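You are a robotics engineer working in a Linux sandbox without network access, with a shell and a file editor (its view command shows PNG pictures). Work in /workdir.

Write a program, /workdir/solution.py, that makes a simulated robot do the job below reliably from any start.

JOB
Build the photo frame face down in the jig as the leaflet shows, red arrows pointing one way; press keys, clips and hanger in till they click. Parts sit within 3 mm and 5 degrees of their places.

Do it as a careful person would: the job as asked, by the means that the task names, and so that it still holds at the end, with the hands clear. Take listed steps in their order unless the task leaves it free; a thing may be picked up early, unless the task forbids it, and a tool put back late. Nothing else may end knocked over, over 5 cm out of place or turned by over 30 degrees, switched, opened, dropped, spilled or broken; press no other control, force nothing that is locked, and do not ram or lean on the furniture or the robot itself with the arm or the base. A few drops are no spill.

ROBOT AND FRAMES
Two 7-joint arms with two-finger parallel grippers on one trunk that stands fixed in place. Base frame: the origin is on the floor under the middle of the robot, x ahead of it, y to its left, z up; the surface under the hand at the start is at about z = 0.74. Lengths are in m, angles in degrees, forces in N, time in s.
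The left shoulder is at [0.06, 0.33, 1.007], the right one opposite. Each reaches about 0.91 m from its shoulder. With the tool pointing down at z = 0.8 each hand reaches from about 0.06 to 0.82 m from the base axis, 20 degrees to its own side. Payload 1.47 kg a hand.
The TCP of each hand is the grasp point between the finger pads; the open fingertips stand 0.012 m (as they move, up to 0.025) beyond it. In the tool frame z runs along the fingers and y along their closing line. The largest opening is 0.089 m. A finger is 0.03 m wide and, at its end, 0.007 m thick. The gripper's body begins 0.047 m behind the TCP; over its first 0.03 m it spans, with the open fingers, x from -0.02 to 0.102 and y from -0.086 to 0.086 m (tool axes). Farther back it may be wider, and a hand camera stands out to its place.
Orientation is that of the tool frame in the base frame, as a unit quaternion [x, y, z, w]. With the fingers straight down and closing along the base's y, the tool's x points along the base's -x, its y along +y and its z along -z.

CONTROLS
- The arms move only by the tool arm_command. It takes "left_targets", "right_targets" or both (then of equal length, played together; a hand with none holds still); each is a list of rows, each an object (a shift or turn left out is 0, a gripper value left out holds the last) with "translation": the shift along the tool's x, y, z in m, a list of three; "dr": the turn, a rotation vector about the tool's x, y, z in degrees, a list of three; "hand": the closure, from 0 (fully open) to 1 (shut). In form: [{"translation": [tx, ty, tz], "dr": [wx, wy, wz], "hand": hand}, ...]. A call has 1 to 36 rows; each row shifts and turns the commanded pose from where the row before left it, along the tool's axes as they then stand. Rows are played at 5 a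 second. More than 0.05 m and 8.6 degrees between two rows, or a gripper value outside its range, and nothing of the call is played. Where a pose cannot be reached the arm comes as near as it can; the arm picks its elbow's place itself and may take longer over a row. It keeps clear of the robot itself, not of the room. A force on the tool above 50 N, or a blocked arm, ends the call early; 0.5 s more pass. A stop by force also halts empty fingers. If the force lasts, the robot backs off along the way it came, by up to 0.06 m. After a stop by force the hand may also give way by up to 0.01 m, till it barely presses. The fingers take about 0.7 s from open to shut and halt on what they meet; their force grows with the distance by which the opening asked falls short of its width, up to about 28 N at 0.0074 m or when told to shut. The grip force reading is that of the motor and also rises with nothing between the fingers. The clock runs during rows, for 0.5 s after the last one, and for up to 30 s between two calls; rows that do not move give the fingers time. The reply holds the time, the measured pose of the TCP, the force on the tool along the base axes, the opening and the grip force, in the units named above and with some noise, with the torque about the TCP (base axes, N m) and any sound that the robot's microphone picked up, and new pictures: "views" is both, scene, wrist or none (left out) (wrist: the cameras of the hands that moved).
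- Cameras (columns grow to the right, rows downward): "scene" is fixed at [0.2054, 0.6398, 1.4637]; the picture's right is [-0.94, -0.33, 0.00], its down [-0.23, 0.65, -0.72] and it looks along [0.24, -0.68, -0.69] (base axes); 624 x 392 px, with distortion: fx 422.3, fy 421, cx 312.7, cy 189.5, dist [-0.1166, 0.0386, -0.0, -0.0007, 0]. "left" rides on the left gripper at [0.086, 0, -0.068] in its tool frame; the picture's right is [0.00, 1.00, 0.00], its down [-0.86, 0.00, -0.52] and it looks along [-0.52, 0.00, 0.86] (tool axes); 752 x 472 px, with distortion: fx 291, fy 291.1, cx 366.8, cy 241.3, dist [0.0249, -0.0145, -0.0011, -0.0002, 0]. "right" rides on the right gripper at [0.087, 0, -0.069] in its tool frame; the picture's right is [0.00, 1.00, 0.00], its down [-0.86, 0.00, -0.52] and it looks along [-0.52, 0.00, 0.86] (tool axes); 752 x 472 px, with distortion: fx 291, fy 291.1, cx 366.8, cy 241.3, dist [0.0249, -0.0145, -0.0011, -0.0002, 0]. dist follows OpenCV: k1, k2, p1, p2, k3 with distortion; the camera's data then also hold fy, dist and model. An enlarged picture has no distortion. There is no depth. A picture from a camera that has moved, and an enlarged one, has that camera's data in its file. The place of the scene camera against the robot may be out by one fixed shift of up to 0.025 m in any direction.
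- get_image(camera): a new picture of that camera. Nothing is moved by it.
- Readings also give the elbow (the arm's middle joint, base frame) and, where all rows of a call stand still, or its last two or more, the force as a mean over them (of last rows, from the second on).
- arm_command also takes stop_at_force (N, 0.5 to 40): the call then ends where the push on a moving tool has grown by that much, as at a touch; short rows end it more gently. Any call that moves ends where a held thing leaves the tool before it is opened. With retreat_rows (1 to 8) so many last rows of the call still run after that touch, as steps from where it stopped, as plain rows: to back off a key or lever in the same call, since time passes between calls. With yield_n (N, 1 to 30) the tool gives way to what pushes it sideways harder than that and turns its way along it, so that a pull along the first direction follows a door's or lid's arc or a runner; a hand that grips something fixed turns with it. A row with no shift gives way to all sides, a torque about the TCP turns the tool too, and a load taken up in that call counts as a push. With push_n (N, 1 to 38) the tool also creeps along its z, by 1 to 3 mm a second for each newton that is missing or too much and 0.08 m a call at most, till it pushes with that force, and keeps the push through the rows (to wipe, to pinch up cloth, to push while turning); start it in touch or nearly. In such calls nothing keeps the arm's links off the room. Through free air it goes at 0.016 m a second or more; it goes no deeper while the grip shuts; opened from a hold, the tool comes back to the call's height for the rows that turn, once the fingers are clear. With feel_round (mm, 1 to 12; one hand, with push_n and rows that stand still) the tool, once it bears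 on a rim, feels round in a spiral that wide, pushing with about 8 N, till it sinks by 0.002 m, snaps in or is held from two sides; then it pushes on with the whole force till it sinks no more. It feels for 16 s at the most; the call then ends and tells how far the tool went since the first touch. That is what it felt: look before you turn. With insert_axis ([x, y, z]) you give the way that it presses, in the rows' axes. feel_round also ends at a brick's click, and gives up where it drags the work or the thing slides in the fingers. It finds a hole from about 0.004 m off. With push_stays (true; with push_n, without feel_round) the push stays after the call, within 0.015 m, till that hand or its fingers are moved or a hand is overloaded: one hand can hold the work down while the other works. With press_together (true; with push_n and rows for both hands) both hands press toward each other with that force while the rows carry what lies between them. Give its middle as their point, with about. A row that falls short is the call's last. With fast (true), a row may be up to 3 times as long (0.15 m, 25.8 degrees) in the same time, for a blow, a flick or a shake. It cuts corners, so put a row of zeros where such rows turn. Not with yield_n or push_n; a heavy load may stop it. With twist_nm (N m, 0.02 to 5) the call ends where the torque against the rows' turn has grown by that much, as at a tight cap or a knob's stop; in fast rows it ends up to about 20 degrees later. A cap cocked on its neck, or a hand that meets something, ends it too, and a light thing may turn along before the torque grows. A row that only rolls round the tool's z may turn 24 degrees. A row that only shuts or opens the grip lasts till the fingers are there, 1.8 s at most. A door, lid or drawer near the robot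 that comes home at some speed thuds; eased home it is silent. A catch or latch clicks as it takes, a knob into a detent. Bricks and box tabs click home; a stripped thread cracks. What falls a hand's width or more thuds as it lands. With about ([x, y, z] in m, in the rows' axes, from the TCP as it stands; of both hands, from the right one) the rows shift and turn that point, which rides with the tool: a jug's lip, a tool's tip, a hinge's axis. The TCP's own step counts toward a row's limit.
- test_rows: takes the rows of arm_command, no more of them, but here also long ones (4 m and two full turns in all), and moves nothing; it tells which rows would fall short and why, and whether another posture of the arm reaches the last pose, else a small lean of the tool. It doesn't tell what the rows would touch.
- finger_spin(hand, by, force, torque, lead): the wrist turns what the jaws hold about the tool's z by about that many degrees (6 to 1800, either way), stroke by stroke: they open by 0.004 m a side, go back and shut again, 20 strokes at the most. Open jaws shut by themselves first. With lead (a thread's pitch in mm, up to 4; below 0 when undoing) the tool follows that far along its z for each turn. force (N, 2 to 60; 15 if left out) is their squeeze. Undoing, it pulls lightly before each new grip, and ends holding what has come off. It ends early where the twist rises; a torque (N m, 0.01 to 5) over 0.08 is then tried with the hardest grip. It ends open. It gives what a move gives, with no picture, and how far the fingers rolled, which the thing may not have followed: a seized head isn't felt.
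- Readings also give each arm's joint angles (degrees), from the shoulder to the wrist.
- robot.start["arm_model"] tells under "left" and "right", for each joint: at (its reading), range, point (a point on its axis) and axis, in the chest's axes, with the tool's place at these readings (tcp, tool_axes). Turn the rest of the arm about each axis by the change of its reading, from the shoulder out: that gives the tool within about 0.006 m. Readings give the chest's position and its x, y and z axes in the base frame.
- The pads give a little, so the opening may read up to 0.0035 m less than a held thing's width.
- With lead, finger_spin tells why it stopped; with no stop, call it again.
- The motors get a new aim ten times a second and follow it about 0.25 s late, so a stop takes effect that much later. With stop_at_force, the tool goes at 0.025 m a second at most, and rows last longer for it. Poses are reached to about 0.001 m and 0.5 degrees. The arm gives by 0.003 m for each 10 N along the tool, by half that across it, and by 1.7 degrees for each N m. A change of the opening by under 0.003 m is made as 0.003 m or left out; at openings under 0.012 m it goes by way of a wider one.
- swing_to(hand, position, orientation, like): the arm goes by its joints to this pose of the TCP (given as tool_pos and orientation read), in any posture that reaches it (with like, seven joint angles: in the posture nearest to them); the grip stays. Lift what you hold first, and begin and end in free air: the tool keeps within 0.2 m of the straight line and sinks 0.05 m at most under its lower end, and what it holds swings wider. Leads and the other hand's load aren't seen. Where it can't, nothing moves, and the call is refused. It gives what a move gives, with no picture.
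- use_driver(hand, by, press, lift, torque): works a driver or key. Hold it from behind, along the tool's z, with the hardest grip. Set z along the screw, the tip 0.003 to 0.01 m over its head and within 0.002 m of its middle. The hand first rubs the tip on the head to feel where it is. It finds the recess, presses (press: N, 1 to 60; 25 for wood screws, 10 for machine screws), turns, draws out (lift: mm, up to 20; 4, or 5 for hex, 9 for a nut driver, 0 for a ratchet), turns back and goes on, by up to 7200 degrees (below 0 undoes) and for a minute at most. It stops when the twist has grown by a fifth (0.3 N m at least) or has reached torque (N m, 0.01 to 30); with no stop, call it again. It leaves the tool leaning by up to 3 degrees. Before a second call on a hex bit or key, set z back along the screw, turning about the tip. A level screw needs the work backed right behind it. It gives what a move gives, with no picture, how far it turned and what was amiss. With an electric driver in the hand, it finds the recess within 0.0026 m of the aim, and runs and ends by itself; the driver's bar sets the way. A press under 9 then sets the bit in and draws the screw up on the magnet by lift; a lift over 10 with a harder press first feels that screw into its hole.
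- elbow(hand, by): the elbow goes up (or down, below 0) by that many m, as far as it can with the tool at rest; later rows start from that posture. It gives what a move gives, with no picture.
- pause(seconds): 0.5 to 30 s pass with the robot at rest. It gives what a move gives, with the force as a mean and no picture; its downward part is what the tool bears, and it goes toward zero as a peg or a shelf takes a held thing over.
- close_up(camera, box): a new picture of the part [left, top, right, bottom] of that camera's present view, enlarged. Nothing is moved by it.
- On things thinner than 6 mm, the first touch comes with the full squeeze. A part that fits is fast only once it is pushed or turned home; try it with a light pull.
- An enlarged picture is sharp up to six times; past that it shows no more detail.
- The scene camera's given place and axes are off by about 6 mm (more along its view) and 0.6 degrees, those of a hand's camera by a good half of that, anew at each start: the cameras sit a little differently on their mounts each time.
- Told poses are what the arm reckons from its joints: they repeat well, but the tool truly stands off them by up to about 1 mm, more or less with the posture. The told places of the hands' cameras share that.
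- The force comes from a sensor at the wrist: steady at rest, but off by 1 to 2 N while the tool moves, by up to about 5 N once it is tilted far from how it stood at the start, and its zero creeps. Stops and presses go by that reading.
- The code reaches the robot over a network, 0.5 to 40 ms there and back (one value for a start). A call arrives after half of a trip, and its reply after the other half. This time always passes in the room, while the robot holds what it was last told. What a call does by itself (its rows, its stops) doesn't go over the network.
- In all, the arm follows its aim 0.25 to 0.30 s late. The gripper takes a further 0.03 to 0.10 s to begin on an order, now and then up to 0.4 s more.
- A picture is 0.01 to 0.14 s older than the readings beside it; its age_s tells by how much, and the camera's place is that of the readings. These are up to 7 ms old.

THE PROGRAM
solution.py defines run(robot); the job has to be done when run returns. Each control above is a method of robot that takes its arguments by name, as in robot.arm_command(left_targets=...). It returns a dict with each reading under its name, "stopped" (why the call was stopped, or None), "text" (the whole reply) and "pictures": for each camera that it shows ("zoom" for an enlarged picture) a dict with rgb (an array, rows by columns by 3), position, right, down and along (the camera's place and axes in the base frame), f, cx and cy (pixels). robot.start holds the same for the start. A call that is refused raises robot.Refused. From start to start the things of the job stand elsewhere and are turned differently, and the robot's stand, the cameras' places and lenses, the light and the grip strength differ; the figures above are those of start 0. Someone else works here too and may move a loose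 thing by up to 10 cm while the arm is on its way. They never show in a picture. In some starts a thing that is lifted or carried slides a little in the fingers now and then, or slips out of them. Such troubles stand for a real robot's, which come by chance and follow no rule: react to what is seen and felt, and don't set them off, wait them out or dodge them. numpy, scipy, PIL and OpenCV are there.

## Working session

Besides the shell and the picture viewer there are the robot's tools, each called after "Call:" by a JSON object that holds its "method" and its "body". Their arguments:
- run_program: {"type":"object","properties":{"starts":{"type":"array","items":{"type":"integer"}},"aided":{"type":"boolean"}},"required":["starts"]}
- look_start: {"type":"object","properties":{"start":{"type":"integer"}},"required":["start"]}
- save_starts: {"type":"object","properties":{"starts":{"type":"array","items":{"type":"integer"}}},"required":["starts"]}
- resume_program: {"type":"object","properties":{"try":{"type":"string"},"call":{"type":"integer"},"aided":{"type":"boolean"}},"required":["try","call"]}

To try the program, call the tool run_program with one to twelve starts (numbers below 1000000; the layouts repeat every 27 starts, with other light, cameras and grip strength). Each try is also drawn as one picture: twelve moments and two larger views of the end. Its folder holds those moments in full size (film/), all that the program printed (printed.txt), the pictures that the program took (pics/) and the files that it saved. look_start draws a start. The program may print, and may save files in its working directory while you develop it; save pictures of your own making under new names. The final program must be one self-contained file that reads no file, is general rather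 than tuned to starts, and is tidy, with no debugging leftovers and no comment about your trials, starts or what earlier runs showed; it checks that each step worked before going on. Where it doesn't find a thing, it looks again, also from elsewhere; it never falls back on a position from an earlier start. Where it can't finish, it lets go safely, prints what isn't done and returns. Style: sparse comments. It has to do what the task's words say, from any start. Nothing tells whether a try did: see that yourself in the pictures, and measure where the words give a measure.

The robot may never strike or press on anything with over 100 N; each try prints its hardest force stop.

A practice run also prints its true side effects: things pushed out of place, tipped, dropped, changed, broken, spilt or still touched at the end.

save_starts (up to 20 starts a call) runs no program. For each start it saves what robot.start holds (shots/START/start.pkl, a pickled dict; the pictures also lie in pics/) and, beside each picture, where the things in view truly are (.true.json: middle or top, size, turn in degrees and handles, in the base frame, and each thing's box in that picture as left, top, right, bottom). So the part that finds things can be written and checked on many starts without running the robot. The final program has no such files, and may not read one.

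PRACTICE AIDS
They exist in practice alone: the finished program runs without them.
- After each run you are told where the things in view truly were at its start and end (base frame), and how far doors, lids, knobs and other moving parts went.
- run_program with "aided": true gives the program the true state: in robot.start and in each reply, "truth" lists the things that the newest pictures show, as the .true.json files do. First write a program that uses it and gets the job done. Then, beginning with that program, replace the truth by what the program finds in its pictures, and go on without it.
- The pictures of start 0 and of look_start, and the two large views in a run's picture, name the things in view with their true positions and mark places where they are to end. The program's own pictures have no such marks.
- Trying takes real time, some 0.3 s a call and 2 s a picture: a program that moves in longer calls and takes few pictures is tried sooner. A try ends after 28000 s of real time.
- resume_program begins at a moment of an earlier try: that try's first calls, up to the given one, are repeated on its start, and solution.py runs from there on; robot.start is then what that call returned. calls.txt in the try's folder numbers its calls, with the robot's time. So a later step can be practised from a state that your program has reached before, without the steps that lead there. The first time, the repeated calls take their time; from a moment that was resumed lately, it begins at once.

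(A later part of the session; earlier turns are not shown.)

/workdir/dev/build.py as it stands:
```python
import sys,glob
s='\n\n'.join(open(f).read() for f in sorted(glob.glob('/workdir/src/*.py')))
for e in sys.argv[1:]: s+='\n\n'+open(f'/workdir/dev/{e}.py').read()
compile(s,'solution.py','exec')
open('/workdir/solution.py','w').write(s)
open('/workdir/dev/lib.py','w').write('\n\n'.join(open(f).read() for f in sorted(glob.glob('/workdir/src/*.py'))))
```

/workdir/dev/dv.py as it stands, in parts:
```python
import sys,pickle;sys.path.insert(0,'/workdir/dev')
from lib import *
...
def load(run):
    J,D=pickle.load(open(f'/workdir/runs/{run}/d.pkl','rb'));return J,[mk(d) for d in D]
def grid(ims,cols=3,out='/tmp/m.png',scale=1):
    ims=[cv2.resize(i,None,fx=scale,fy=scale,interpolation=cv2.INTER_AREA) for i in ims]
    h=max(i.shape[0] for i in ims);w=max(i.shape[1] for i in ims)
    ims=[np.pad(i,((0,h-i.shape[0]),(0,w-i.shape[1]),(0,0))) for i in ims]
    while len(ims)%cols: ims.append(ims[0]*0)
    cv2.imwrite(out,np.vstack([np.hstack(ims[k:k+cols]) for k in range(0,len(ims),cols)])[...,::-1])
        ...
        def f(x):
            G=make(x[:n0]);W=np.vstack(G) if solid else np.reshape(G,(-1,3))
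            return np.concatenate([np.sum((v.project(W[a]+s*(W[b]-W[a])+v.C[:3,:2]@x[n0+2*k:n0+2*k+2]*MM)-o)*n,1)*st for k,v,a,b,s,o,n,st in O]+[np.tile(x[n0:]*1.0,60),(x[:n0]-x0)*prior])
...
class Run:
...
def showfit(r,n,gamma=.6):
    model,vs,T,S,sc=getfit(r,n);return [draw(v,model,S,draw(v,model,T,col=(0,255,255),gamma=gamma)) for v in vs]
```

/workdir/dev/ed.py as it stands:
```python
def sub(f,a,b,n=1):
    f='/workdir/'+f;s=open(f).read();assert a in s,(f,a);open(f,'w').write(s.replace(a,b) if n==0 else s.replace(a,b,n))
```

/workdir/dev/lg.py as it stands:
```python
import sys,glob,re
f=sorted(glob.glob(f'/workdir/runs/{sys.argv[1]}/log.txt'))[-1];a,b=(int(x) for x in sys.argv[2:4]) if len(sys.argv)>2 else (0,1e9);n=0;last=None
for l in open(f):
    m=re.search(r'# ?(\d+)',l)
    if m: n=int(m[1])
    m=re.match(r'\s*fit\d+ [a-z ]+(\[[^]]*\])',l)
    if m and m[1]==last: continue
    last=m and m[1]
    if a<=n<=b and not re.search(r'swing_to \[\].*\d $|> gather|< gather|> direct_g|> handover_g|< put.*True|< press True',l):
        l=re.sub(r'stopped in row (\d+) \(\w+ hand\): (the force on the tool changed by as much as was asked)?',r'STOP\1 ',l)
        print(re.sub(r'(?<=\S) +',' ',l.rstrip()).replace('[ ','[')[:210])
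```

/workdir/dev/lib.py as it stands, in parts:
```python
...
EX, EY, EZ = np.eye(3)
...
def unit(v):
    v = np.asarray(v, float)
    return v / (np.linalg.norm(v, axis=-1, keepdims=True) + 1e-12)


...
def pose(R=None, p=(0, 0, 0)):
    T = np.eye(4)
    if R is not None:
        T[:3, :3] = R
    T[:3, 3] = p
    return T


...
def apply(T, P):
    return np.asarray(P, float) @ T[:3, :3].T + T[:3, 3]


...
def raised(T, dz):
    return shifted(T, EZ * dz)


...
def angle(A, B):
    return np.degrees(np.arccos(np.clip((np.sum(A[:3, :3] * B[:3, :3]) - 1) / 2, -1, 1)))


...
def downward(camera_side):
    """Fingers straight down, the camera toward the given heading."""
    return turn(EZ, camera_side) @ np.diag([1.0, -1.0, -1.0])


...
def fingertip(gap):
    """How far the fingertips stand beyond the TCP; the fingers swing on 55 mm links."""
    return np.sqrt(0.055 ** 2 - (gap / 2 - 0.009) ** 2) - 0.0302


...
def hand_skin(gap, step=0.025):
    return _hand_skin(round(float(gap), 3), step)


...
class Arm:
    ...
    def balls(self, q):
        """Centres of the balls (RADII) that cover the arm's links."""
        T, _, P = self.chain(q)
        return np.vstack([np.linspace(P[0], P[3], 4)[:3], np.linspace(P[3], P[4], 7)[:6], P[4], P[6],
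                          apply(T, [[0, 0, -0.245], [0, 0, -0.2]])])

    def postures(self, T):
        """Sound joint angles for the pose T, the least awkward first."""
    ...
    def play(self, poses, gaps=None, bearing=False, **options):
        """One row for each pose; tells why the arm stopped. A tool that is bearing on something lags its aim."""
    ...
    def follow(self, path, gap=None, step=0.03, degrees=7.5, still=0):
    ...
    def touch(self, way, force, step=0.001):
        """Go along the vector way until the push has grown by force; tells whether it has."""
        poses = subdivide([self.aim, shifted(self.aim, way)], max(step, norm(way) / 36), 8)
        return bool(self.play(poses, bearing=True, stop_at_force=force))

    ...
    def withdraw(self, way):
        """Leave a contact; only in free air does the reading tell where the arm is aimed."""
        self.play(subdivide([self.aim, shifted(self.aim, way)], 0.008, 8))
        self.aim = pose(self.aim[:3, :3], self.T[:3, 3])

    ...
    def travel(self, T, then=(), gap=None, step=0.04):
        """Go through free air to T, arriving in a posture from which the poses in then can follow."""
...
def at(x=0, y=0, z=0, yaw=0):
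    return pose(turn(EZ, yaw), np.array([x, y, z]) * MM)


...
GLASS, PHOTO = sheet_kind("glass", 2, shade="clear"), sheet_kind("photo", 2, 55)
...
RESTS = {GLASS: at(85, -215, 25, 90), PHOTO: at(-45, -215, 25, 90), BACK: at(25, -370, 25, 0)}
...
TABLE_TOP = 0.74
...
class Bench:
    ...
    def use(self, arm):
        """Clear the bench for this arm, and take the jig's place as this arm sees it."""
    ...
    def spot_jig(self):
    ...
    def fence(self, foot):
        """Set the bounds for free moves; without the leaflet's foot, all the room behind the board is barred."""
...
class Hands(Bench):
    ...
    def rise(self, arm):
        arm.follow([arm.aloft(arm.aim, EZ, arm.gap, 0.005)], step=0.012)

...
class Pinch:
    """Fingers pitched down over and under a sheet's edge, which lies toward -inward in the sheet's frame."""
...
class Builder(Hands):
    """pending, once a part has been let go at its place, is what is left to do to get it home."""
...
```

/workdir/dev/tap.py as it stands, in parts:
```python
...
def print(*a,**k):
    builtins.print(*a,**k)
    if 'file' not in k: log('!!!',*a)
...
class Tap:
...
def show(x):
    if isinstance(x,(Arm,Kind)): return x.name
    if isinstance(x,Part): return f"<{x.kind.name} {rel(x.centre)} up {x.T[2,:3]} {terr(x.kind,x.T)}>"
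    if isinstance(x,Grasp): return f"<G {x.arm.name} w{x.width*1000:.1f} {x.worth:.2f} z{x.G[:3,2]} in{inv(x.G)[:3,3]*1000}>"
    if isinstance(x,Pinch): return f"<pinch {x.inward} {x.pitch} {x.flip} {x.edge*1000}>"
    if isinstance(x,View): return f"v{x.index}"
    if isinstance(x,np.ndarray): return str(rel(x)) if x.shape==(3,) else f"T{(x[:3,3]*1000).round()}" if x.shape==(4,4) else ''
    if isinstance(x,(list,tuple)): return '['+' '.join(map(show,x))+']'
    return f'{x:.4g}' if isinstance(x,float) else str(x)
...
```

View /tmp/m.png

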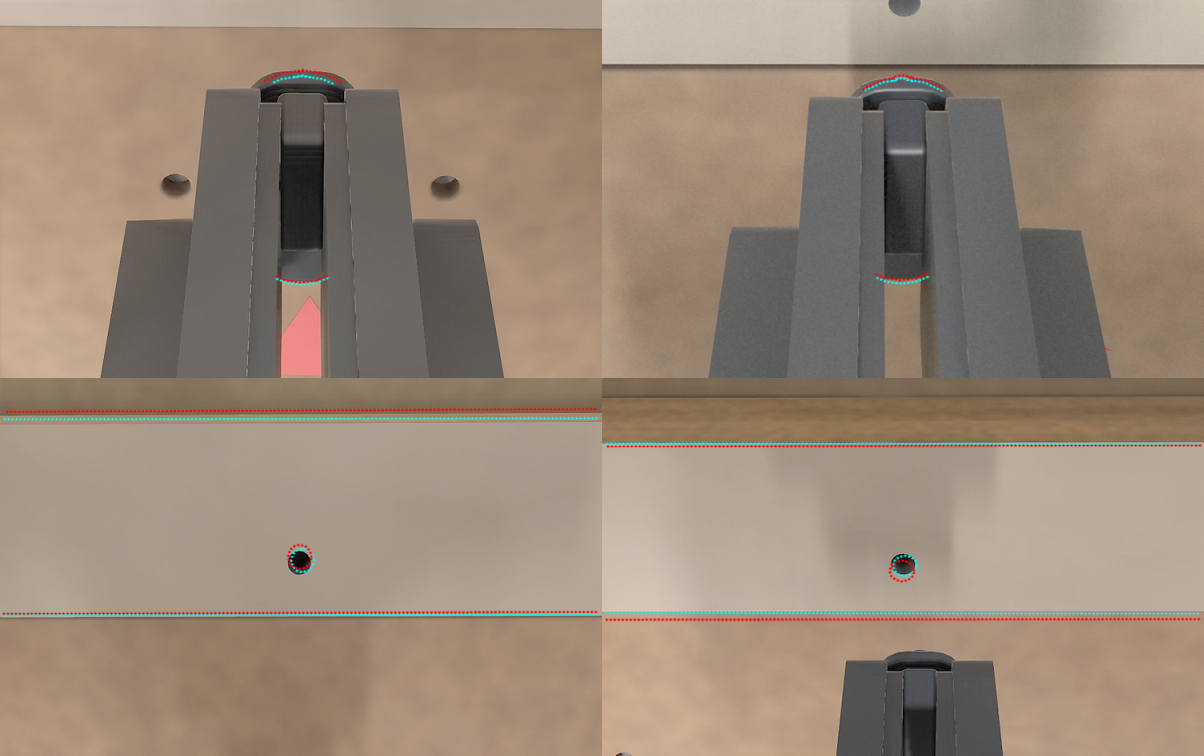

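```bash
cd /workdir
python3 dev/lg.py 017_start61 | grep -v "^ *> inspect_small\|> feel_down\|< direct_g\|< handover\|fence\|calib" | sed -n '1,125p' | cut -c1-185 | grep -v "\[3.5\].*[0-9] *$\|\[5\].*[0-9] *$"
```

```text
> locate #0
< locate None 4.5s
 > inspect_flat #35 [-39. 168. 11.] [long rail short rail]
 < inspect_flat v10 2.3s
 > inspect_flat #41 [10. 381. 10.] [long rail short rail]
 < inspect_flat v12 2.5s
> pick #47 <long rail [-39. 169. 10.] up [-0. 0.01 1. ] err [0.2 0.2 -0.6] tilt 1/0 yaw 2/1.0> <G left w30.0 1.63 z[0. 0. -1.] in[-0. 3. 38.67]>
 fit0 long rail [v14 v15] 1.00 [0.06 0.26 0.49] [-0.22 -0.35 -0.01] err [0.3 0.4 -0.1] tilt 0/0 yaw 2/1.0
 shut 0.03 [0.1 0. 0. ]
> put_rail #63 left T[0. -64. 10.]
 fit1 marks [v16] 0.92 [-0.14 0.65 -0.1 ] [0. -0.02 0.03]
 fit2 long rail [v17] 0.96 [-0.38 -0.17 0.27] [-0.48 0.01 -0.03] err [0.4 0.5 -0.5] tilt 1/1 yaw -180/-180.0
> pick #78 <long rail [10. 382. 10.] up [-0. 0.01 1. ] err [0.1 0.2 -0.7] tilt 1/0 yaw 0/0.0> <G left w30.0 1.72 z[0. 0. -1.] in[-0. 3. 38.67]>
 fit3 long rail [v18 v19] 0.99 [-0.08 0.09 0.37] [-0.2 -0.25 -0.03] err [-0. 0.3 -0.3] tilt 0/0 yaw 0/0.0
 shut 0.03 [-0.5 0. 2.3]
> put_rail #94 left T[0. 64. 10.]
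 fit4 marks [v20 v21] 0.97 [-0.3 0.03 0.67] [-0.02 0.02 0.16]
 fit5 long rail [v22] 0.94 [0.05 -0.15 0.09] [-0.42 -0.02 -0.01] err [0.4 -0.1 -0.4] tilt 1/0 yaw -0/0.0
> pick #108 <short rail [10. 238. 10.] up [-0. 0.01 1. ] err [-0.1 0.3 -1. ] tilt 1/0 yaw 0/0.0> <G left w30.0 0.54 z[0.34 0. -0.94] in[-15.56 3. 39.45]>
 fit6 short rail [v23 v24] 1.00 [0.34 -0.15 0.52] [-0.82 -0.35 -0.05] err [0.2 0.1 -0.5] tilt 0/0 yaw 0/0.0
 shut 0.03 [0.2 -0.1 -0.1]
> put_rail #122 left T[89. 0. 10.]
 fit7 marks [v25 v26] 0.96 [0.23 0.06 0.41] [-0.03 0.03 0.11]
 fit8 short rail [v27] 0.97 [-0.31 -0.16 -0.04] [-0.44 -0.11 -0.04] err [-0.2 -0.2 -1. ] tilt 0/1 yaw -90/-90.0
> pick #141 <short rail [31. 308. 10.] up [-0. 0.02 1. ] err [-0.4 0.3 -1.1] tilt 1/0 yaw 9/9.0> <G left w30.0 1.74 z[0. 0. -1.] in[0. 3. 38.67]>
 fit9 short rail [v28 v29] 1.00 [0.44 0.01 0.89] [-0.68 -0.48 -0.02] err [0.1 0.3 -0.2] tilt 0/0 yaw 9/9.0
 shut 0.03 [0.5 -0.1 0.4]
> put_rail #155 left T[-89. 0. 10.]
 fit10 marks [v30 v31] 0.95 [0.48 -0.06 0.7 ] [-0.01 -0.03 0.18]
 fit11 short rail [v32] 0.96 [-0.14 -0.15 0.12] [-0.41 0.06 -0.18] err [0.3 0.3 -0.1] tilt 1/0 yaw 90/90.0
> misplaced #173 {'long rail 1': (<<run_path>.Kind object at 0x7f35c5766120>, array([[-1. , -0. , 0. , 0. ],
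       [0. , -1. , 0. , -0.06],
       [0. , 0. , 1. , 0.01],
       [0. , 0. , 0. , 1. ]])), 'long rail 2': (<<run_path>.Kind object at 0x7f35c5766120>, array([[1. , 0. , 0. , 0. ],
       [0. , 1. , 0. , 0.06],
       [0. , 0. , 1. , 0.01],
       [0. , 0. , 0. , 1. ]])), 'short rail 3': (<<run_path>.Kind object at 0x7f35c4f2cb90>, array([[0. , 1. , 0. , 0.09],
       [-1. , 0. , 0. , 0. ],
       [0. , 0. , 1. , 0.01],
       [0. , 0. , 0. , 1. ]])), 'short rail 4': (<<run_path>.Kind object at 0x7f35c4f2cb90>, array([[0. , -1. , 0. , -0.09],
       [1. , 0. , 0. , 0. ],
       [0. , 0. , 1. , 0.01],
       [0. , 0. , 0. , 1. ]]))}
 fit12 marks [v33 v34] 0.95 [0.58 -0.48 0.23] [-0.01 0.01 0.07]
< misplaced [] 0.2s
 < inspect_small <key [-173. 149. 7.] up [0. -0. 1.] err [0.2 0.2 0.1] tilt 0/0 yaw -64/-19.0> 1.7s
 < inspect_small <key [-76. 444. -3.] up [-0. -1. -0.] err [-0.3 -0.2 -0.1] tilt 90/90 yaw -178/-178.0> 1.6s
 < inspect_small <key [-173. 341. 7.] up [0.01 -0. 1. ] err [0.2 0.4 0.2] tilt 0/0 yaw 148/13.0> 1.7s
 < inspect_small <key [-103. 301. 7.] up [-0. -0.01 1. ] err [-0. 0.3 -0.1] tilt 0/0 yaw -86/138.0> 1.6s
> pick #226 <key [-173. 149. 7.] up [-0. 0. 1.] err [0.2 0.2 0.1] tilt 0/0 yaw 116/-19.0> <G right w9.7 1.28 z[0.17 0. -0.98] in[3. 0. 27.31]>
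 fit17 key [v49 v50] 0.95 [0.34 -0.36 0.38] [-1.8 -1.11 -0.17] err [0.5 -0.1 0.5] tilt 2/0 yaw 116/-19.0
 shut 0.01 [-0.2 0.2 0. ]
> put_small #247 right T[92. -67. 24.]
 fit18 marks [v51] 0.78 [1.26 -0.49 0.08] [-0.04 0. 0.15]
 fit19 key [v52] 0.76 [0.17 0.06 -0.43] [-0.11 0.24 -0.29] err [0.3 -0.9 0.9] tilt 0/2 yaw 45/-90.0
 # 257 r [3] [737.8 -50.5 805.5] [0.3, 0.2, 0.6] 0.01 STOP20
> press #260 right T[739. -50. 778.] 0
 # 263 r [3] [745.7 -42.3 806.2] [0.1, 0.1, 0.9] 0.0 STOP17
 # 268 r [] [745.5 -42.6 804.9] [-0.7, -0.3, 11.9] 0.0 heard: snap
 push True [-0.7, -0.3, 11.9] [-0.3 -0.3 -1.3] [-0.6 0.1 2.8]
> pick #271 <key [-104. 300. 7.] up [-0. -0.01 1. ] err [-0. 0.3 -0.1] tilt 0/0 yaw -86/138.0> <G left w9.7 1.43 z[0.17 0. -0.98] in[3. 0. 27.31]>
 fit20 key [v53 v54] 0.93 [0.23 -0.4 0.09] [0.46 -0.5 -0.21] err [0.2 -0.1 0. ] tilt 0/0 yaw -87/138.0
 shut 0.01 [0.2 0. 0.3]
> put_small #290 left T[92. 67. 24.]
 fit21 marks [v55] 0.96 [0.38 0.49 -0.38] [-0.02 -0.01 0.13]
 fit22 key [v56] 0.79 [0.68 0.11 0.14] [-0.38 0.49 -0.89] err [0.3 0. 0. ] tilt 1/0 yaw -44/-180.0
 # 300 l [3] [736.6 85.6 805.1] [0.1, -0.4, 0.5] 0.01 STOP17
> press #303 left T[738. 85. 778.] 1
 # 306 l [3] [745.2 78.1 805.6] [0.3, 0.0, 0.5] 0.0 STOP17
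 # 310 l [] [744.8 78.3 804.5] [1.0, -0.1, 10.3] 0.0 heard: snap
 push True [1.0, -0.1, 10.3] [-0.8 0.6 -1.1] [0.3 -0.5 0.9]
> pick #313 <key [-173. 341. 7.] up [-0.01 0. 1. ] err [0.2 0.4 0.2] tilt 0/0 yaw -32/13.0> <G left w9.7 1.92 z[0. 0. -1.] in[5. 0. 24.99]>
 fit23 key [v57 v58] 0.77 [-0.29 -0.16 -0.77] [-1.45 -1.55 0. ] err [-0.1 0.2 -0.5] tilt 2/0 yaw -32/13.0
 shut 0.01 [0.4 -0.1 0.1]
> put_small #329 left T[-92. -67. 24.]
 fit24 marks [v59 v60] 0.92 [0.38 -0.11 -0.42] [-0.04 -0.02 -0.01]
 fit25 key [v61] 0.87 [0.43 -0.01 -0.43] [0.02 -0.5 -0.28] err [0.5 -0.1 -0.5] tilt 1/2 yaw -45/0.0
 # 342 l [3] [550.9 -45.9 803.2] [0.1, -0.3, 0.5] 0.01 STOP17
> press #345 left T[554. -50. 778.] 2
 # 352 l [3] [554.3 -49.5 803.3] [0.2, -0.3, 0.9] 0.0 STOP16
 # 356 l [] [554.4 -49.5 802.2] [-1.5, 2.0, 13.3] 0.0 heard: snap
 push True [-1.5, 2.0, 13.3] [-0.2 0.1 -1. ] [0.6 -0.5 0.2]
> pick #359 <key [-76. 444. -3.] up [0. 1. -0.] err [-0.3 -0.2 -0.1] tilt 90/90 yaw 2/-178.0> <G left w15.8 0.68 z[0. -1. 0.] in[18. 0. 20.76]>
 fit26 key [v62 v63] 0.87 [0.15 -0.13 0.56] [-0.92 0.04 0.25] err [-0.2 -0.3 0.5] tilt 89/90 yaw 2/-178.0
 shut 0.016 [-0.2 0.2 2.7]
> hand_over #372 <G left w15.8 0.68 z[0. -1. 0.] in[18. 0. 20.76]> <G right w15.8 1.39 z[0. 0. -1.] in[6. 0. 26.34]> T[606. 15. 845.]
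 fit27 key [v64] 0.94 [-0.04 -0.11 0.19] [0.04 0.51 -0.78] err [0.8 0.3 0.2] tilt 44/135 yaw 1/145.0
 fit28 key [v65] 0.81 [0.33 -17.45 4.53] [8.7 -0.16 -0.6 ] err [0.7 -17. 4.5] tilt 53/135 yaw -0/145.0
 shut 0.0 [-0.4 0.6 -0.1]
!!! Looking again: the fingers did not close on the key.
> set_down #389 left
 # 393 l [2.5] [509.4 210.9 775.1] [0.4, -0.1, 0.1] 0.016 STOP18
 < inspect_small <key [-136. 175. 6.] up [0. -1. -0.] err [0.6 -0. 0.1] tilt 90/90 yaw -179/-179.0> 1.9s
> pick #409 <key [-136. 175. 6.] up [-0. 1. -0.] err [0.6 -0. 0.1] tilt 90/90 yaw 1/-179.0> <G left w15.8 0.73 z[0. -1. 0.] in[18. 0. 20.17]>
 fit29 key [v70 v71] 0.89 [0.02 0.39 0.4 ] [4.66 -0.01 -0.23] err [0.7 0.3 0.5] tilt 95/90 yaw 1/-179.0
 shut 0.016 [0. 0. -0.5]
> hand_over #423 <G left w15.8 0.73 z[0. -1. 0.] in[18. 0. 20.17]> <G right w15.8 1.39 z[0. 0. -1.] in[6. 0. 26.34]> T[606. 15. 846.]
 fit30 key [v72] 0.93 [0.49 -0.05 0.43] [0.11 4.37 -0.16] err [0.9 -0.7 0. ] tilt 41/139 yaw 0/143.0
 fit31 key [v73] 0.82 [0.45 -17.78 6.08] [8.12 -0.08 -0.6 ] err [0.9 -17.9 5.6] tilt 49/139 yaw -0/143.0
 shut 0.0 [-0.2 0.5 -0.1]
!!! Looking again: the fingers did not close on the key.
> set_down #439 left
```

```bash
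cd /workdir && python3 - <<'E'
import sys;sys.path.insert(0,'/workdir/dev')
from ed import sub
sub('dev/tap.py',"    if isinstance(x,(list,tuple))","    if isinstance(x,dict): return str(len(x))\n    if isinstance(x,(list,tuple))")
sub('dev/lg.py',"> gather|","^ *> inspect_small|> feel_down|< direct_g|< handover|fence|calib|\\[3?\\.?5\\].*[0-9] *$|< inspect_flat|> press|< seat_sheet True|heard: snap *$|> gather|")
E
python3 dev/lg.py 017_start75 | grep -n -B14 -A3 -m2 '!!!' | cut -c1-200
cat > dev/t2.py <<'E'
from dv import *
r=Run('017_start61')
grid(showfit(r,27)+showfit(r,28),2,scale=.7)
E
cd dev && python3 t2.py
```

```text
26-> put_rail #127 left T[0. 64. 10.]
27- fit6 marks [v26 v27] 0.96 [-0.19 0.2 0.89] [-0.02 0.01 0.45]
28- fit7 long rail [v28] 0.96 [0.18 -0.14 0.29] [-0.38 -0.2 -0.06] err [-0.3 -0.4 -0.2] tilt 1/0 yaw -0/0.0
29- # 141 l [5] [495.4 35. 797. ] [-0.4, -0.4, 0.4] 0.03 STOP16
30-> pick #144 <short rail [10. 238. 10.] up [-0. 0.02 1. ] err [0.3 0.4 -0.7] tilt 1/0 yaw -0/0.0> <G left w30.0 1.81 z[0. 0. -1.] in[0. 3. 38.67]>
31- fit8 short rail [v29 v30] 1.00 [-0.1 -0.29 0.37] [-0.87 -0.36 -0.07] err [0.2 0.1 -0.3] tilt 1/0 yaw -0/0.0
32- shut 0.03 [-0.7 0.2 0.9]
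33-> put_rail #160 left T[89. 0. 10.]
34- fit9 marks [v31 v32] 0.94 [0.83 0.82 0.48] [0. 0.01 0.15]
35- fit10 short rail [v33] 0.96 [-0.4 -0.14 0.08] [-0.37 -0.07 -0.12] err [0.7 -0.8 -0.4] tilt 1/1 yaw -90/-90.0
36- # 175 l [5] [587.4 -32.5 796.9] [-0.9, 0.0, 0.7] 0.03 STOP16
37-> pick #178 <short rail [9. 314. 6.] up [-0. 0.39 0.92] err [0.3 4.5 -4.6] tilt 23/0 yaw -0/0.0> <G left w30.0 1.74 z[0. 0. -1.] in[-0. -3. 38.67]>
38- fit11 short rail [v34 v35] 0.81 [1.77 2.73 -4.51] [4.67 -1.01 -0.4 ] err [2.1 7.2 -9.1] tilt 27/0 yaw -0/0.0
39- # 187 l [3.5] [506.7 271.8 781.7] [-0.7, 0.4, 0.5] 0.036 STOP11
40:!!! Looking again: the fingers met something on their way.
41- > inspect_flat #193 [10. 316. 10.] [long rail short rail]
42-> pick #201 <short rail [10. 316. 10.] up [0. 0.02 1. ] err [1.1 0.6 -0.6] tilt 1/0 yaw -0/0.0> <G left w30.0 1.82 z[0. 0. -1.] in[0. 3. 38.67]>
43- fit12 short rail [v39 v40] 1.00 [-0.8 -0.28 0.34] [-0.9 -0.18 -0.06] err [0.3 0.3 -0.3] tilt 0/0 yaw -0/0.0
--
121- # 544 r [1.5] [498.7 -14.6 876.7] [-0.2, 0.0, 0.2] 0.002 STOP9
122- # 547 r [1.5] [495.3 -14.3 875.3] [-0.2, -0.2, -0.1] 0.002 STOP10
123- # 549 r [1.5] [499. -13.4 876.2] [0.0, -0.5, 0.3] 0.002 STOP11
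124- # 554 r [1.5] [494.2 -14.1 868.9] [0.0, -0.1, 0.7] 0.002 STOP22
125-> seat_sheet #558 glass T[0. 0. 22.]
126-  # 561 r [2] [494.1 -101.6 799.2] [0.6, -0.6, -0.1] 0.06 STOP16
127- < feel_down 0.7786 0.1s
128-  # 565 r [2] [494.6 -30.6 793.2] [1.1, -0.5, 0.1] 0.0596 STOP22
129- < feel_down 0.7725 0.0s
130-> plan_pinch #566 <photo [-45. -216. 27.] up [0. -0. 1.] err [-0.5 0.4 -0.2] tilt 0/0 yaw 90/0.0> T[0. 0. 24.]
131-< plan_pinch [left <pinch [-0. -1. -0.] 40 -1 [0. 51. 0.]> T[0. 0. 24.]] 1.5s
132-> take_sheet #566 left <photo [-45. -216. 27.] up [0. -0. 1.] err [-0.5 0.4 -0.2] tilt 0/0 yaw 90/0.0> <pinch [-0. -1. -0.] 40 -1 [0. 51. 0.]>
133- # 572 l [] [353.2 -196.2 934.9] [-0.7, 0.1, 0.8] 0.0168 left hand out of reach, approached as far as the arm can: row 2 (row 2: the arm would meet the other arm; short by 0.015 m and 0.0 degrees)
134- # 573 l [] [354.1 -197.2 933.5] [-0.8, 0.0, 1.0] 0.0168 left hand out of reach, approached as far as the arm can: row 1 (row 1: the arm would meet the other arm; short by 0.012 m and 0.0 degrees)
135:!!! Looking again: left arm fell short of [0.35 -0.25 0.82].
136-> inspect_flat #573 [-45. -215. 26.] [photo] T[450. -247. 773.]
137-> plan_pinch #582 <photo [-45. -216. 27.] up [0. -0. 1.] err [-0.2 0.4 -0.1] tilt 0/0 yaw 90/0.0> T[0. 0. 24.]
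138-< plan_pinch [left <pinch [-0. -1. -0.] 40 -1 [0. 51. 0.]> T[0. 0. 24.]] 1.5sException ignored on flushing sys.stdout:
BrokenPipeError: [Errno 32] Broken pipe
```

View /tmp/m.png

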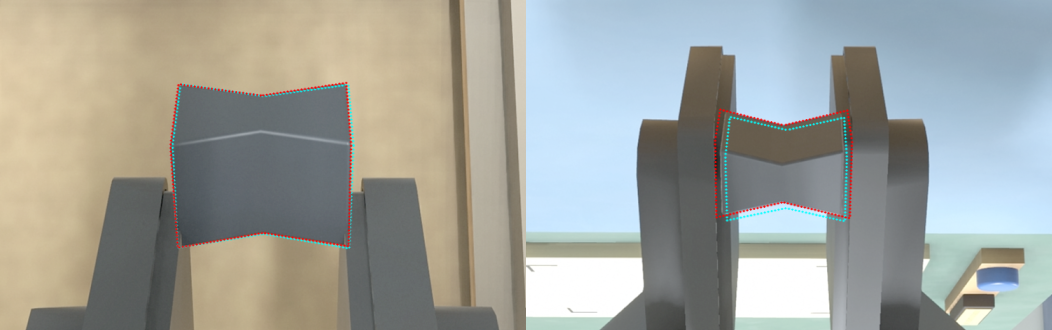

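```bash
cd /workdir && python3 dev/lg.py 017_start75 500 556 | cut -c1-200; grep -h "out of reach" runs/017*/log.txt | cut -c1-60,130-250 | awk 'NR%3==0' | head -8
cat >> dev/dv.py <<'E'
class FakeRobot:
    class Refused(Exception): pass
    def __init__(s,n=0): s.start=pickle.load(open(f'/workdir/shots/{n}/start.pkl','rb'))
def bench(n,J=None):
    b=Builder(FakeRobot(n))
    for a in b.arms:
        T=pose(downward(-a.side*60),[0.3,a.side*0.5,TABLE_TOP+.28]);a.q=a.postures(T)[0];a.T=a.aim=T
    if J is not None:
        b.J=J;b.jig_by={a:J for a in b.arms};b.fence(at(200,0,-7));b.use(b.arms[0]);b.located=True
    return b
E
cat > dev/t2.py <<'E'
from dv import *
r=Run('017_start75');b=bench(21,r.extra);L,R=b.arms
T=r.extra@RESTS[PHOTO]@Pinch(PHOTO,-EY,0,40,-1).open
T[:3,3]=[.353,-.196,.935]
for q in L.postures(T):
    d=cdist(L.balls(q),R.balls(R.q));i,j=np.unravel_index(d.argmin(),d.shape);print(q,d.min(),i,j,L.balls(q)[i],R.balls(R.q)[j],cdist(apply(T,hand_skin(.02)),R.balls(R.q)).min())
print(R.balls(R.q)[:5],R.q)
E
cd dev && python3 t2.py
```

```text
 # 504 r [1.5] [494.3 -17. 871.4] [0.1, 0.4, 0.6] 0.002 STOP16
 # 507 r [1.5] [495.6 -15.9 870.5] [0.1, 0.3, 0.7] 0.002 STOP16
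 # 512 r [1.5] [493.4 -15.5 873. ] [0.2, -0.1, -0.4] 0.002 STOP11
 # 518 r [1.5] [497.3 -14.7 876.6] [0.3, 0.3, 0.6] 0.002 STOP7
 # 522 r [1.5] [492.5 -14.7 876.5] [0.4, -0.1, 0.1] 0.002 STOP5
< put_sheet False 2.5s
> put_sheet #523 right T[0. 0. 22.]
 fit33 glass [v88 v89] 0.95 [-2.05 -1.9 -1.28] [1.33 -0.28 0.89] err [-2.4 1. 1.6] tilt 57/57 yaw -0/-89.0
 # 538 r [1.5] [496.2 -14. 875.7] [-0.2, 0.2, 0.9] 0.002 STOP10
 # 544 r [1.5] [498.7 -14.6 876.7] [-0.2, 0.0, 0.2] 0.002 STOP9
 # 547 r [1.5] [495.3 -14.3 875.3] [-0.2, -0.2, -0.1] 0.002 STOP10
 # 549 r [1.5] [499. -13.4 876.2] [0.0, -0.5, 0.3] 0.002 STOP11
 # 554 r [1.5] [494.2 -14.1 868.9] [0.0, -0.1, 0.7] 0.002 STOP22
 # 589 l  [] [ 354.2 -196.8  954.6] [-0.8, 0.1, 0.8] 0.0168 4: the arm would meet the other arm; short by 0.015 m and 0.0 degrees)
 # 607 l  [] [ 353.8 -197.5  957.8] [-0.4, 0.6, 0.8] 0.0168 1: the arm would meet the other arm; short by 0.014 m and 0.0 degrees)
 # 640 l  [] [ 353.4 -196.7  965.7] [-0.3, 0.5, 1.2] 0.0168 4: the arm would meet the other arm; short by 0.026 m and 0.0 degrees)
 # 658 l  [] [ 354.4 -196.   968.9] [-0.6, 0.3, 0.8] 0.0168 1: the arm would meet the other arm; short by 0.016 m and 0.0 degrees)
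 # 691 l  [] [ 353.6 -196.6  974.8] [-0.2, 0.0, 0.7] 0.0168 4: the arm would meet the other arm; short by 0.035 m and 0.0 degrees)
 # 709 l  [] [ 354.1 -196.3  975.5] [-0.4, 0.2, 0.4] 0.0168 1: the arm would meet the other arm; short by 0.013 m and 0.0 degrees)
 # 742 l  [] [ 354.2 -196.9  977.7] [-0.6, -0.4, 0.3] 0.0168 4: the arm would meet the other arm; short by 0.037 m and 0.0 degrees)
 # 760 l  [] [ 353.7 -191.3  831.3] [-0.4, 0.1, 0.8] 0.0168 1: the arm would meet the other arm; short by 0.011 m and 0.0 degrees)
[ 76.    20.7   -1.33 106.63 -61.83  56.28  23.05] 0.17855015880313305 11 1 [ 0.17 -0.2   1.09] [ 0.02 -0.3   1.1 ] 0.17591776819765287
[[ 0.06 -0.33  1.01]
 [ 0.02 -0.3   1.1 ]
 [-0.01 -0.28  1.18]
 [-0.05 -0.25  1.27]
 [-0.   -0.29  1.27]] [-35.33 -36.72  -0.   140.5   -0.01  76.22 -95.31]
```

```bash
cd /workdir
grep -n "plan_pinch\|glass \[" runs/017_start75/log.txt | head -6 | cut -c1-220
cat > dev/t2.py <<'E'
from dv import *
r=Run('017_start75')
for d in r.D:
    if d['index'] in(87,88,89): print(d['index'],d['C'][:3,3],d['tool'][:3,2],d['other'][0][:3,3],d['other'][0][:3,2],d['other'][0][:3,0])
print([ (i,f[1],round(f[-1],2)) for i,f in enumerate(pickle.load(open(r.dir+'/f.pkl','rb'))) if 88 in f[1]])
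grid(showfit(r,33,1),2,scale=.9)
E
cd dev && python3 t2.py
```

```text
203:> plan_pinch #474 <glass [  85. -214.   26.] up [0.   0.01 1.  ] err [-0.8  1.3 -1. ] tilt 1/0 yaw 90/0.0> T[ 0.  0. 22.]
204:< plan_pinch [right <pinch [-0. -1. -0.] 56 1 [ 0. 51.  0.]> T[ 0.  0. 22.]] 2.6s
205:> take_sheet #474 right <glass [  85. -214.   26.] up [0.   0.01 1.  ] err [-0.8  1.3 -1. ] tilt 1/0 yaw 90/0.0> <pinch [-0. -1. -0.] 56 1 [ 0. 51.  0.]>
207: fit32 glass [v85 v86] 0.97 [ 0.55 -1.38  0.52] [-0.14  0.01 -0.43] err [-0.3 -0.1 -0.4] tilt 0/0 yaw 90/0.0
217: fit33 glass [v88 v89] 0.95 [-2.05 -1.9  -1.28] [ 1.33 -0.28  0.89] err [-2.4  1.   1.6] tilt 57/57 yaw -0/-89.0
218: fit34 glass [v88 v89] 0.91 [-8.81 -1.82 -1.52] [ 1.26  0.11 -7.54] err [-0.1  1.   1.1] tilt 57/57 yaw -0/-89.0
87 [0.36 0.07 1.07] [ 0.6  -0.32 -0.73] [ 0.49 -0.02  0.9 ] [-0.   -0.56 -0.83] [ 1. -0. -0.]
88 [ 0.25 -0.07  1.02] [ 0.72 -0.15 -0.68] [ 0.49 -0.02  0.9 ] [-0.   -0.56 -0.83] [ 1. -0. -0.]
89 [0.36 0.07 1.07] [ 0.5  -0.52 -0.69] [ 0.49 -0.02  0.9 ] [-0.   -0.56 -0.83] [ 1. -0. -0.]
[(33, [88, 89], np.float64(0.95)), (34, [88, 89], np.float64(0.91)), (35, [88, 89], np.float64(0.92)), (36, [88, 89], np.float64(0.96))]
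```

View /tmp/m.png

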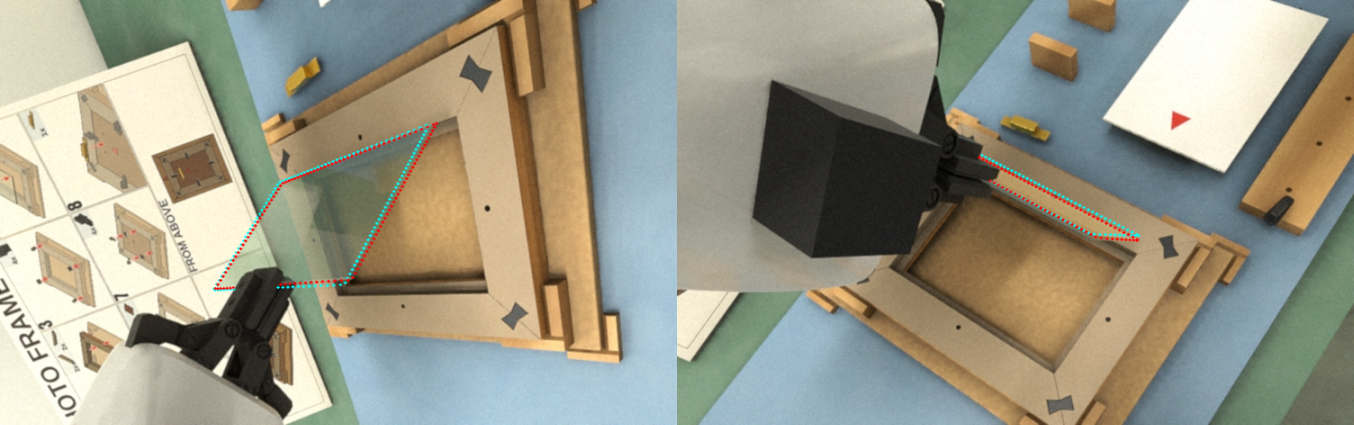

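```bash
cd /workdir && cat > dev/e11.py <<'E'
def _run(robot):
    b=Builder(robot);b.J=b.spot_jig();b.fence(None);arm=b.arms[0];b.use(arm)
    for P,ratio in (([.06,-.03,.01],.3),([-.09,.04,.01],.3)):
        P=apply(b.J,P);T=pose(downward(-30),P+EZ*fingertip(0))
        arm.travel(raised(T,.06),[T],0);arm.follow([raised(T,.015)],0,still=2);arm.touch(-EZ*.03,3)
        way=unit(ratio*unit((arm.shoulder-P)*[1,1,0])-EZ);p0=arm.T[:3,3].copy()
        for f,n in ((14,6),(26,6),(38,8),(38,6),(1,10)):
            s=arm.play([arm.aim]*n,bearing=True,push_n=f,insert_axis=(way@arm.aim[:3,:3]).tolist())
            print(f,n,round(Tap.t,1),arm.force,(arm.T[:3,3]-p0)*1000,s)
        arm.withdraw(EZ*.016);print('out',(arm.T[:3,3]-p0)*1000,angle(arm.T,T))
        b.rise(arm)
E
python3 dev/build.py tap e11
```

```text
(no output)
```

Call:
{"method": "run_program", "body": {"starts": [61], "aided": true}}

```text
start 61: the program ran to its end; ended at 13 s after 6 calls; force stops 0; side effects: none; picture: runs/018_start61/film.png
truly, at the start (base frame, m): short frame rail middle [0.655, 0.255, 0.759], turned 0.0 degrees; long frame rail middle [0.606, 0.186, 0.759], turned 1.0 degrees; short frame rail middle [0.676, 0.325, 0.759], turned 9.0 degrees; long frame rail middle [0.655, 0.399, 0.759], turned 0.0 degrees; small glass pane middle [0.73, -0.197, 0.775], turned 0.0 degrees; mounted photo middle [0.6, -0.197, 0.775], turned 0.0 degrees; photo back middle [0.67, -0.352, 0.776], turned -90.0 degrees; bow tie key middle [0.472, 0.358, 0.755], turned 13.0 degrees; back clip middle [0.762, -0.316, 0.754], turned 54.0 degrees; bow tie key middle [0.569, 0.462, 0.745], turned -178.0 degrees; back clip middle [0.664, -0.105, 0.754], turned 76.0 degrees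; bow tie key middle [0.472, 0.166, 0.755], turned -19.0 degrees; back clip middle [0.56, -0.312, 0.754], turned 57.0 degrees; bow tie key middle [0.542, 0.318, 0.755], turned 138.0 degrees; back clip middle [0.433, -0.409, 0.745], turned 173.0 degrees; toothed brass hanger middle [0.487, -0.417, 0.752], turned 87.0 degrees
truly, at the end (base frame, m): short frame rail middle [0.655, 0.255, 0.759], turned 0.0 degrees; long frame rail middle [0.606, 0.186, 0.759], turned 1.0 degrees; short frame rail middle [0.676, 0.325, 0.759], turned 9.0 degrees; long frame rail middle [0.655, 0.399, 0.759], turned 0.0 degrees; small glass pane middle [0.73, -0.197, 0.775], turned 0.0 degrees; mounted photo middle [0.6, -0.197, 0.775], turned 0.0 degrees; photo back middle [0.67, -0.352, 0.776], turned -90.0 degrees; bow tie key middle [0.472, 0.358, 0.755], turned 13.0 degrees; back clip middle [0.762, -0.316, 0.754], turned 54.0 degrees; bow tie key middle [0.569, 0.462, 0.745], turned -178.0 degrees; back clip middle [0.664, -0.105, 0.754], turned 76.0 degrees; bow tie key middle [0.472, 0.166, 0.755], turned -19.0 degrees; back clip middle [0.56, -0.312, 0.754], turned 57.0 degrees; bow tie key middle [0.542, 0.318, 0.755], turned 138.0 degrees; back clip middle [0.433, -0.409, 0.745], turned 173.0 degrees; toothed brass hanger middle [0.487, -0.417, 0.752], turned 87.0 degrees
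Traceback (most recent call last):
  File "solution.py", line 2280, in run
    try: _run(Tap(robot))
         ~~~~^^^^^^^^^^^^
  File "solution.py", line 2289, in _run
    arm.travel(raised(T,.06),[T],0);arm.follow([raised(T,.015)],0,still=2);arm.touch(-EZ*.03,3)
    ~~~~~~~~~~^^^^^^^^^^^^^^^^^^^^^
  File "solution.py", line 782, in travel
    raise NoWay(f"{self.name} arm cannot reach {T[:3, 3].round(3)}")
<run_path>.NoWay: left arm cannot reach [ 0.7  -0.01  0.84]

calls 6 pics 1 t 13 cpu 1 real 9
```

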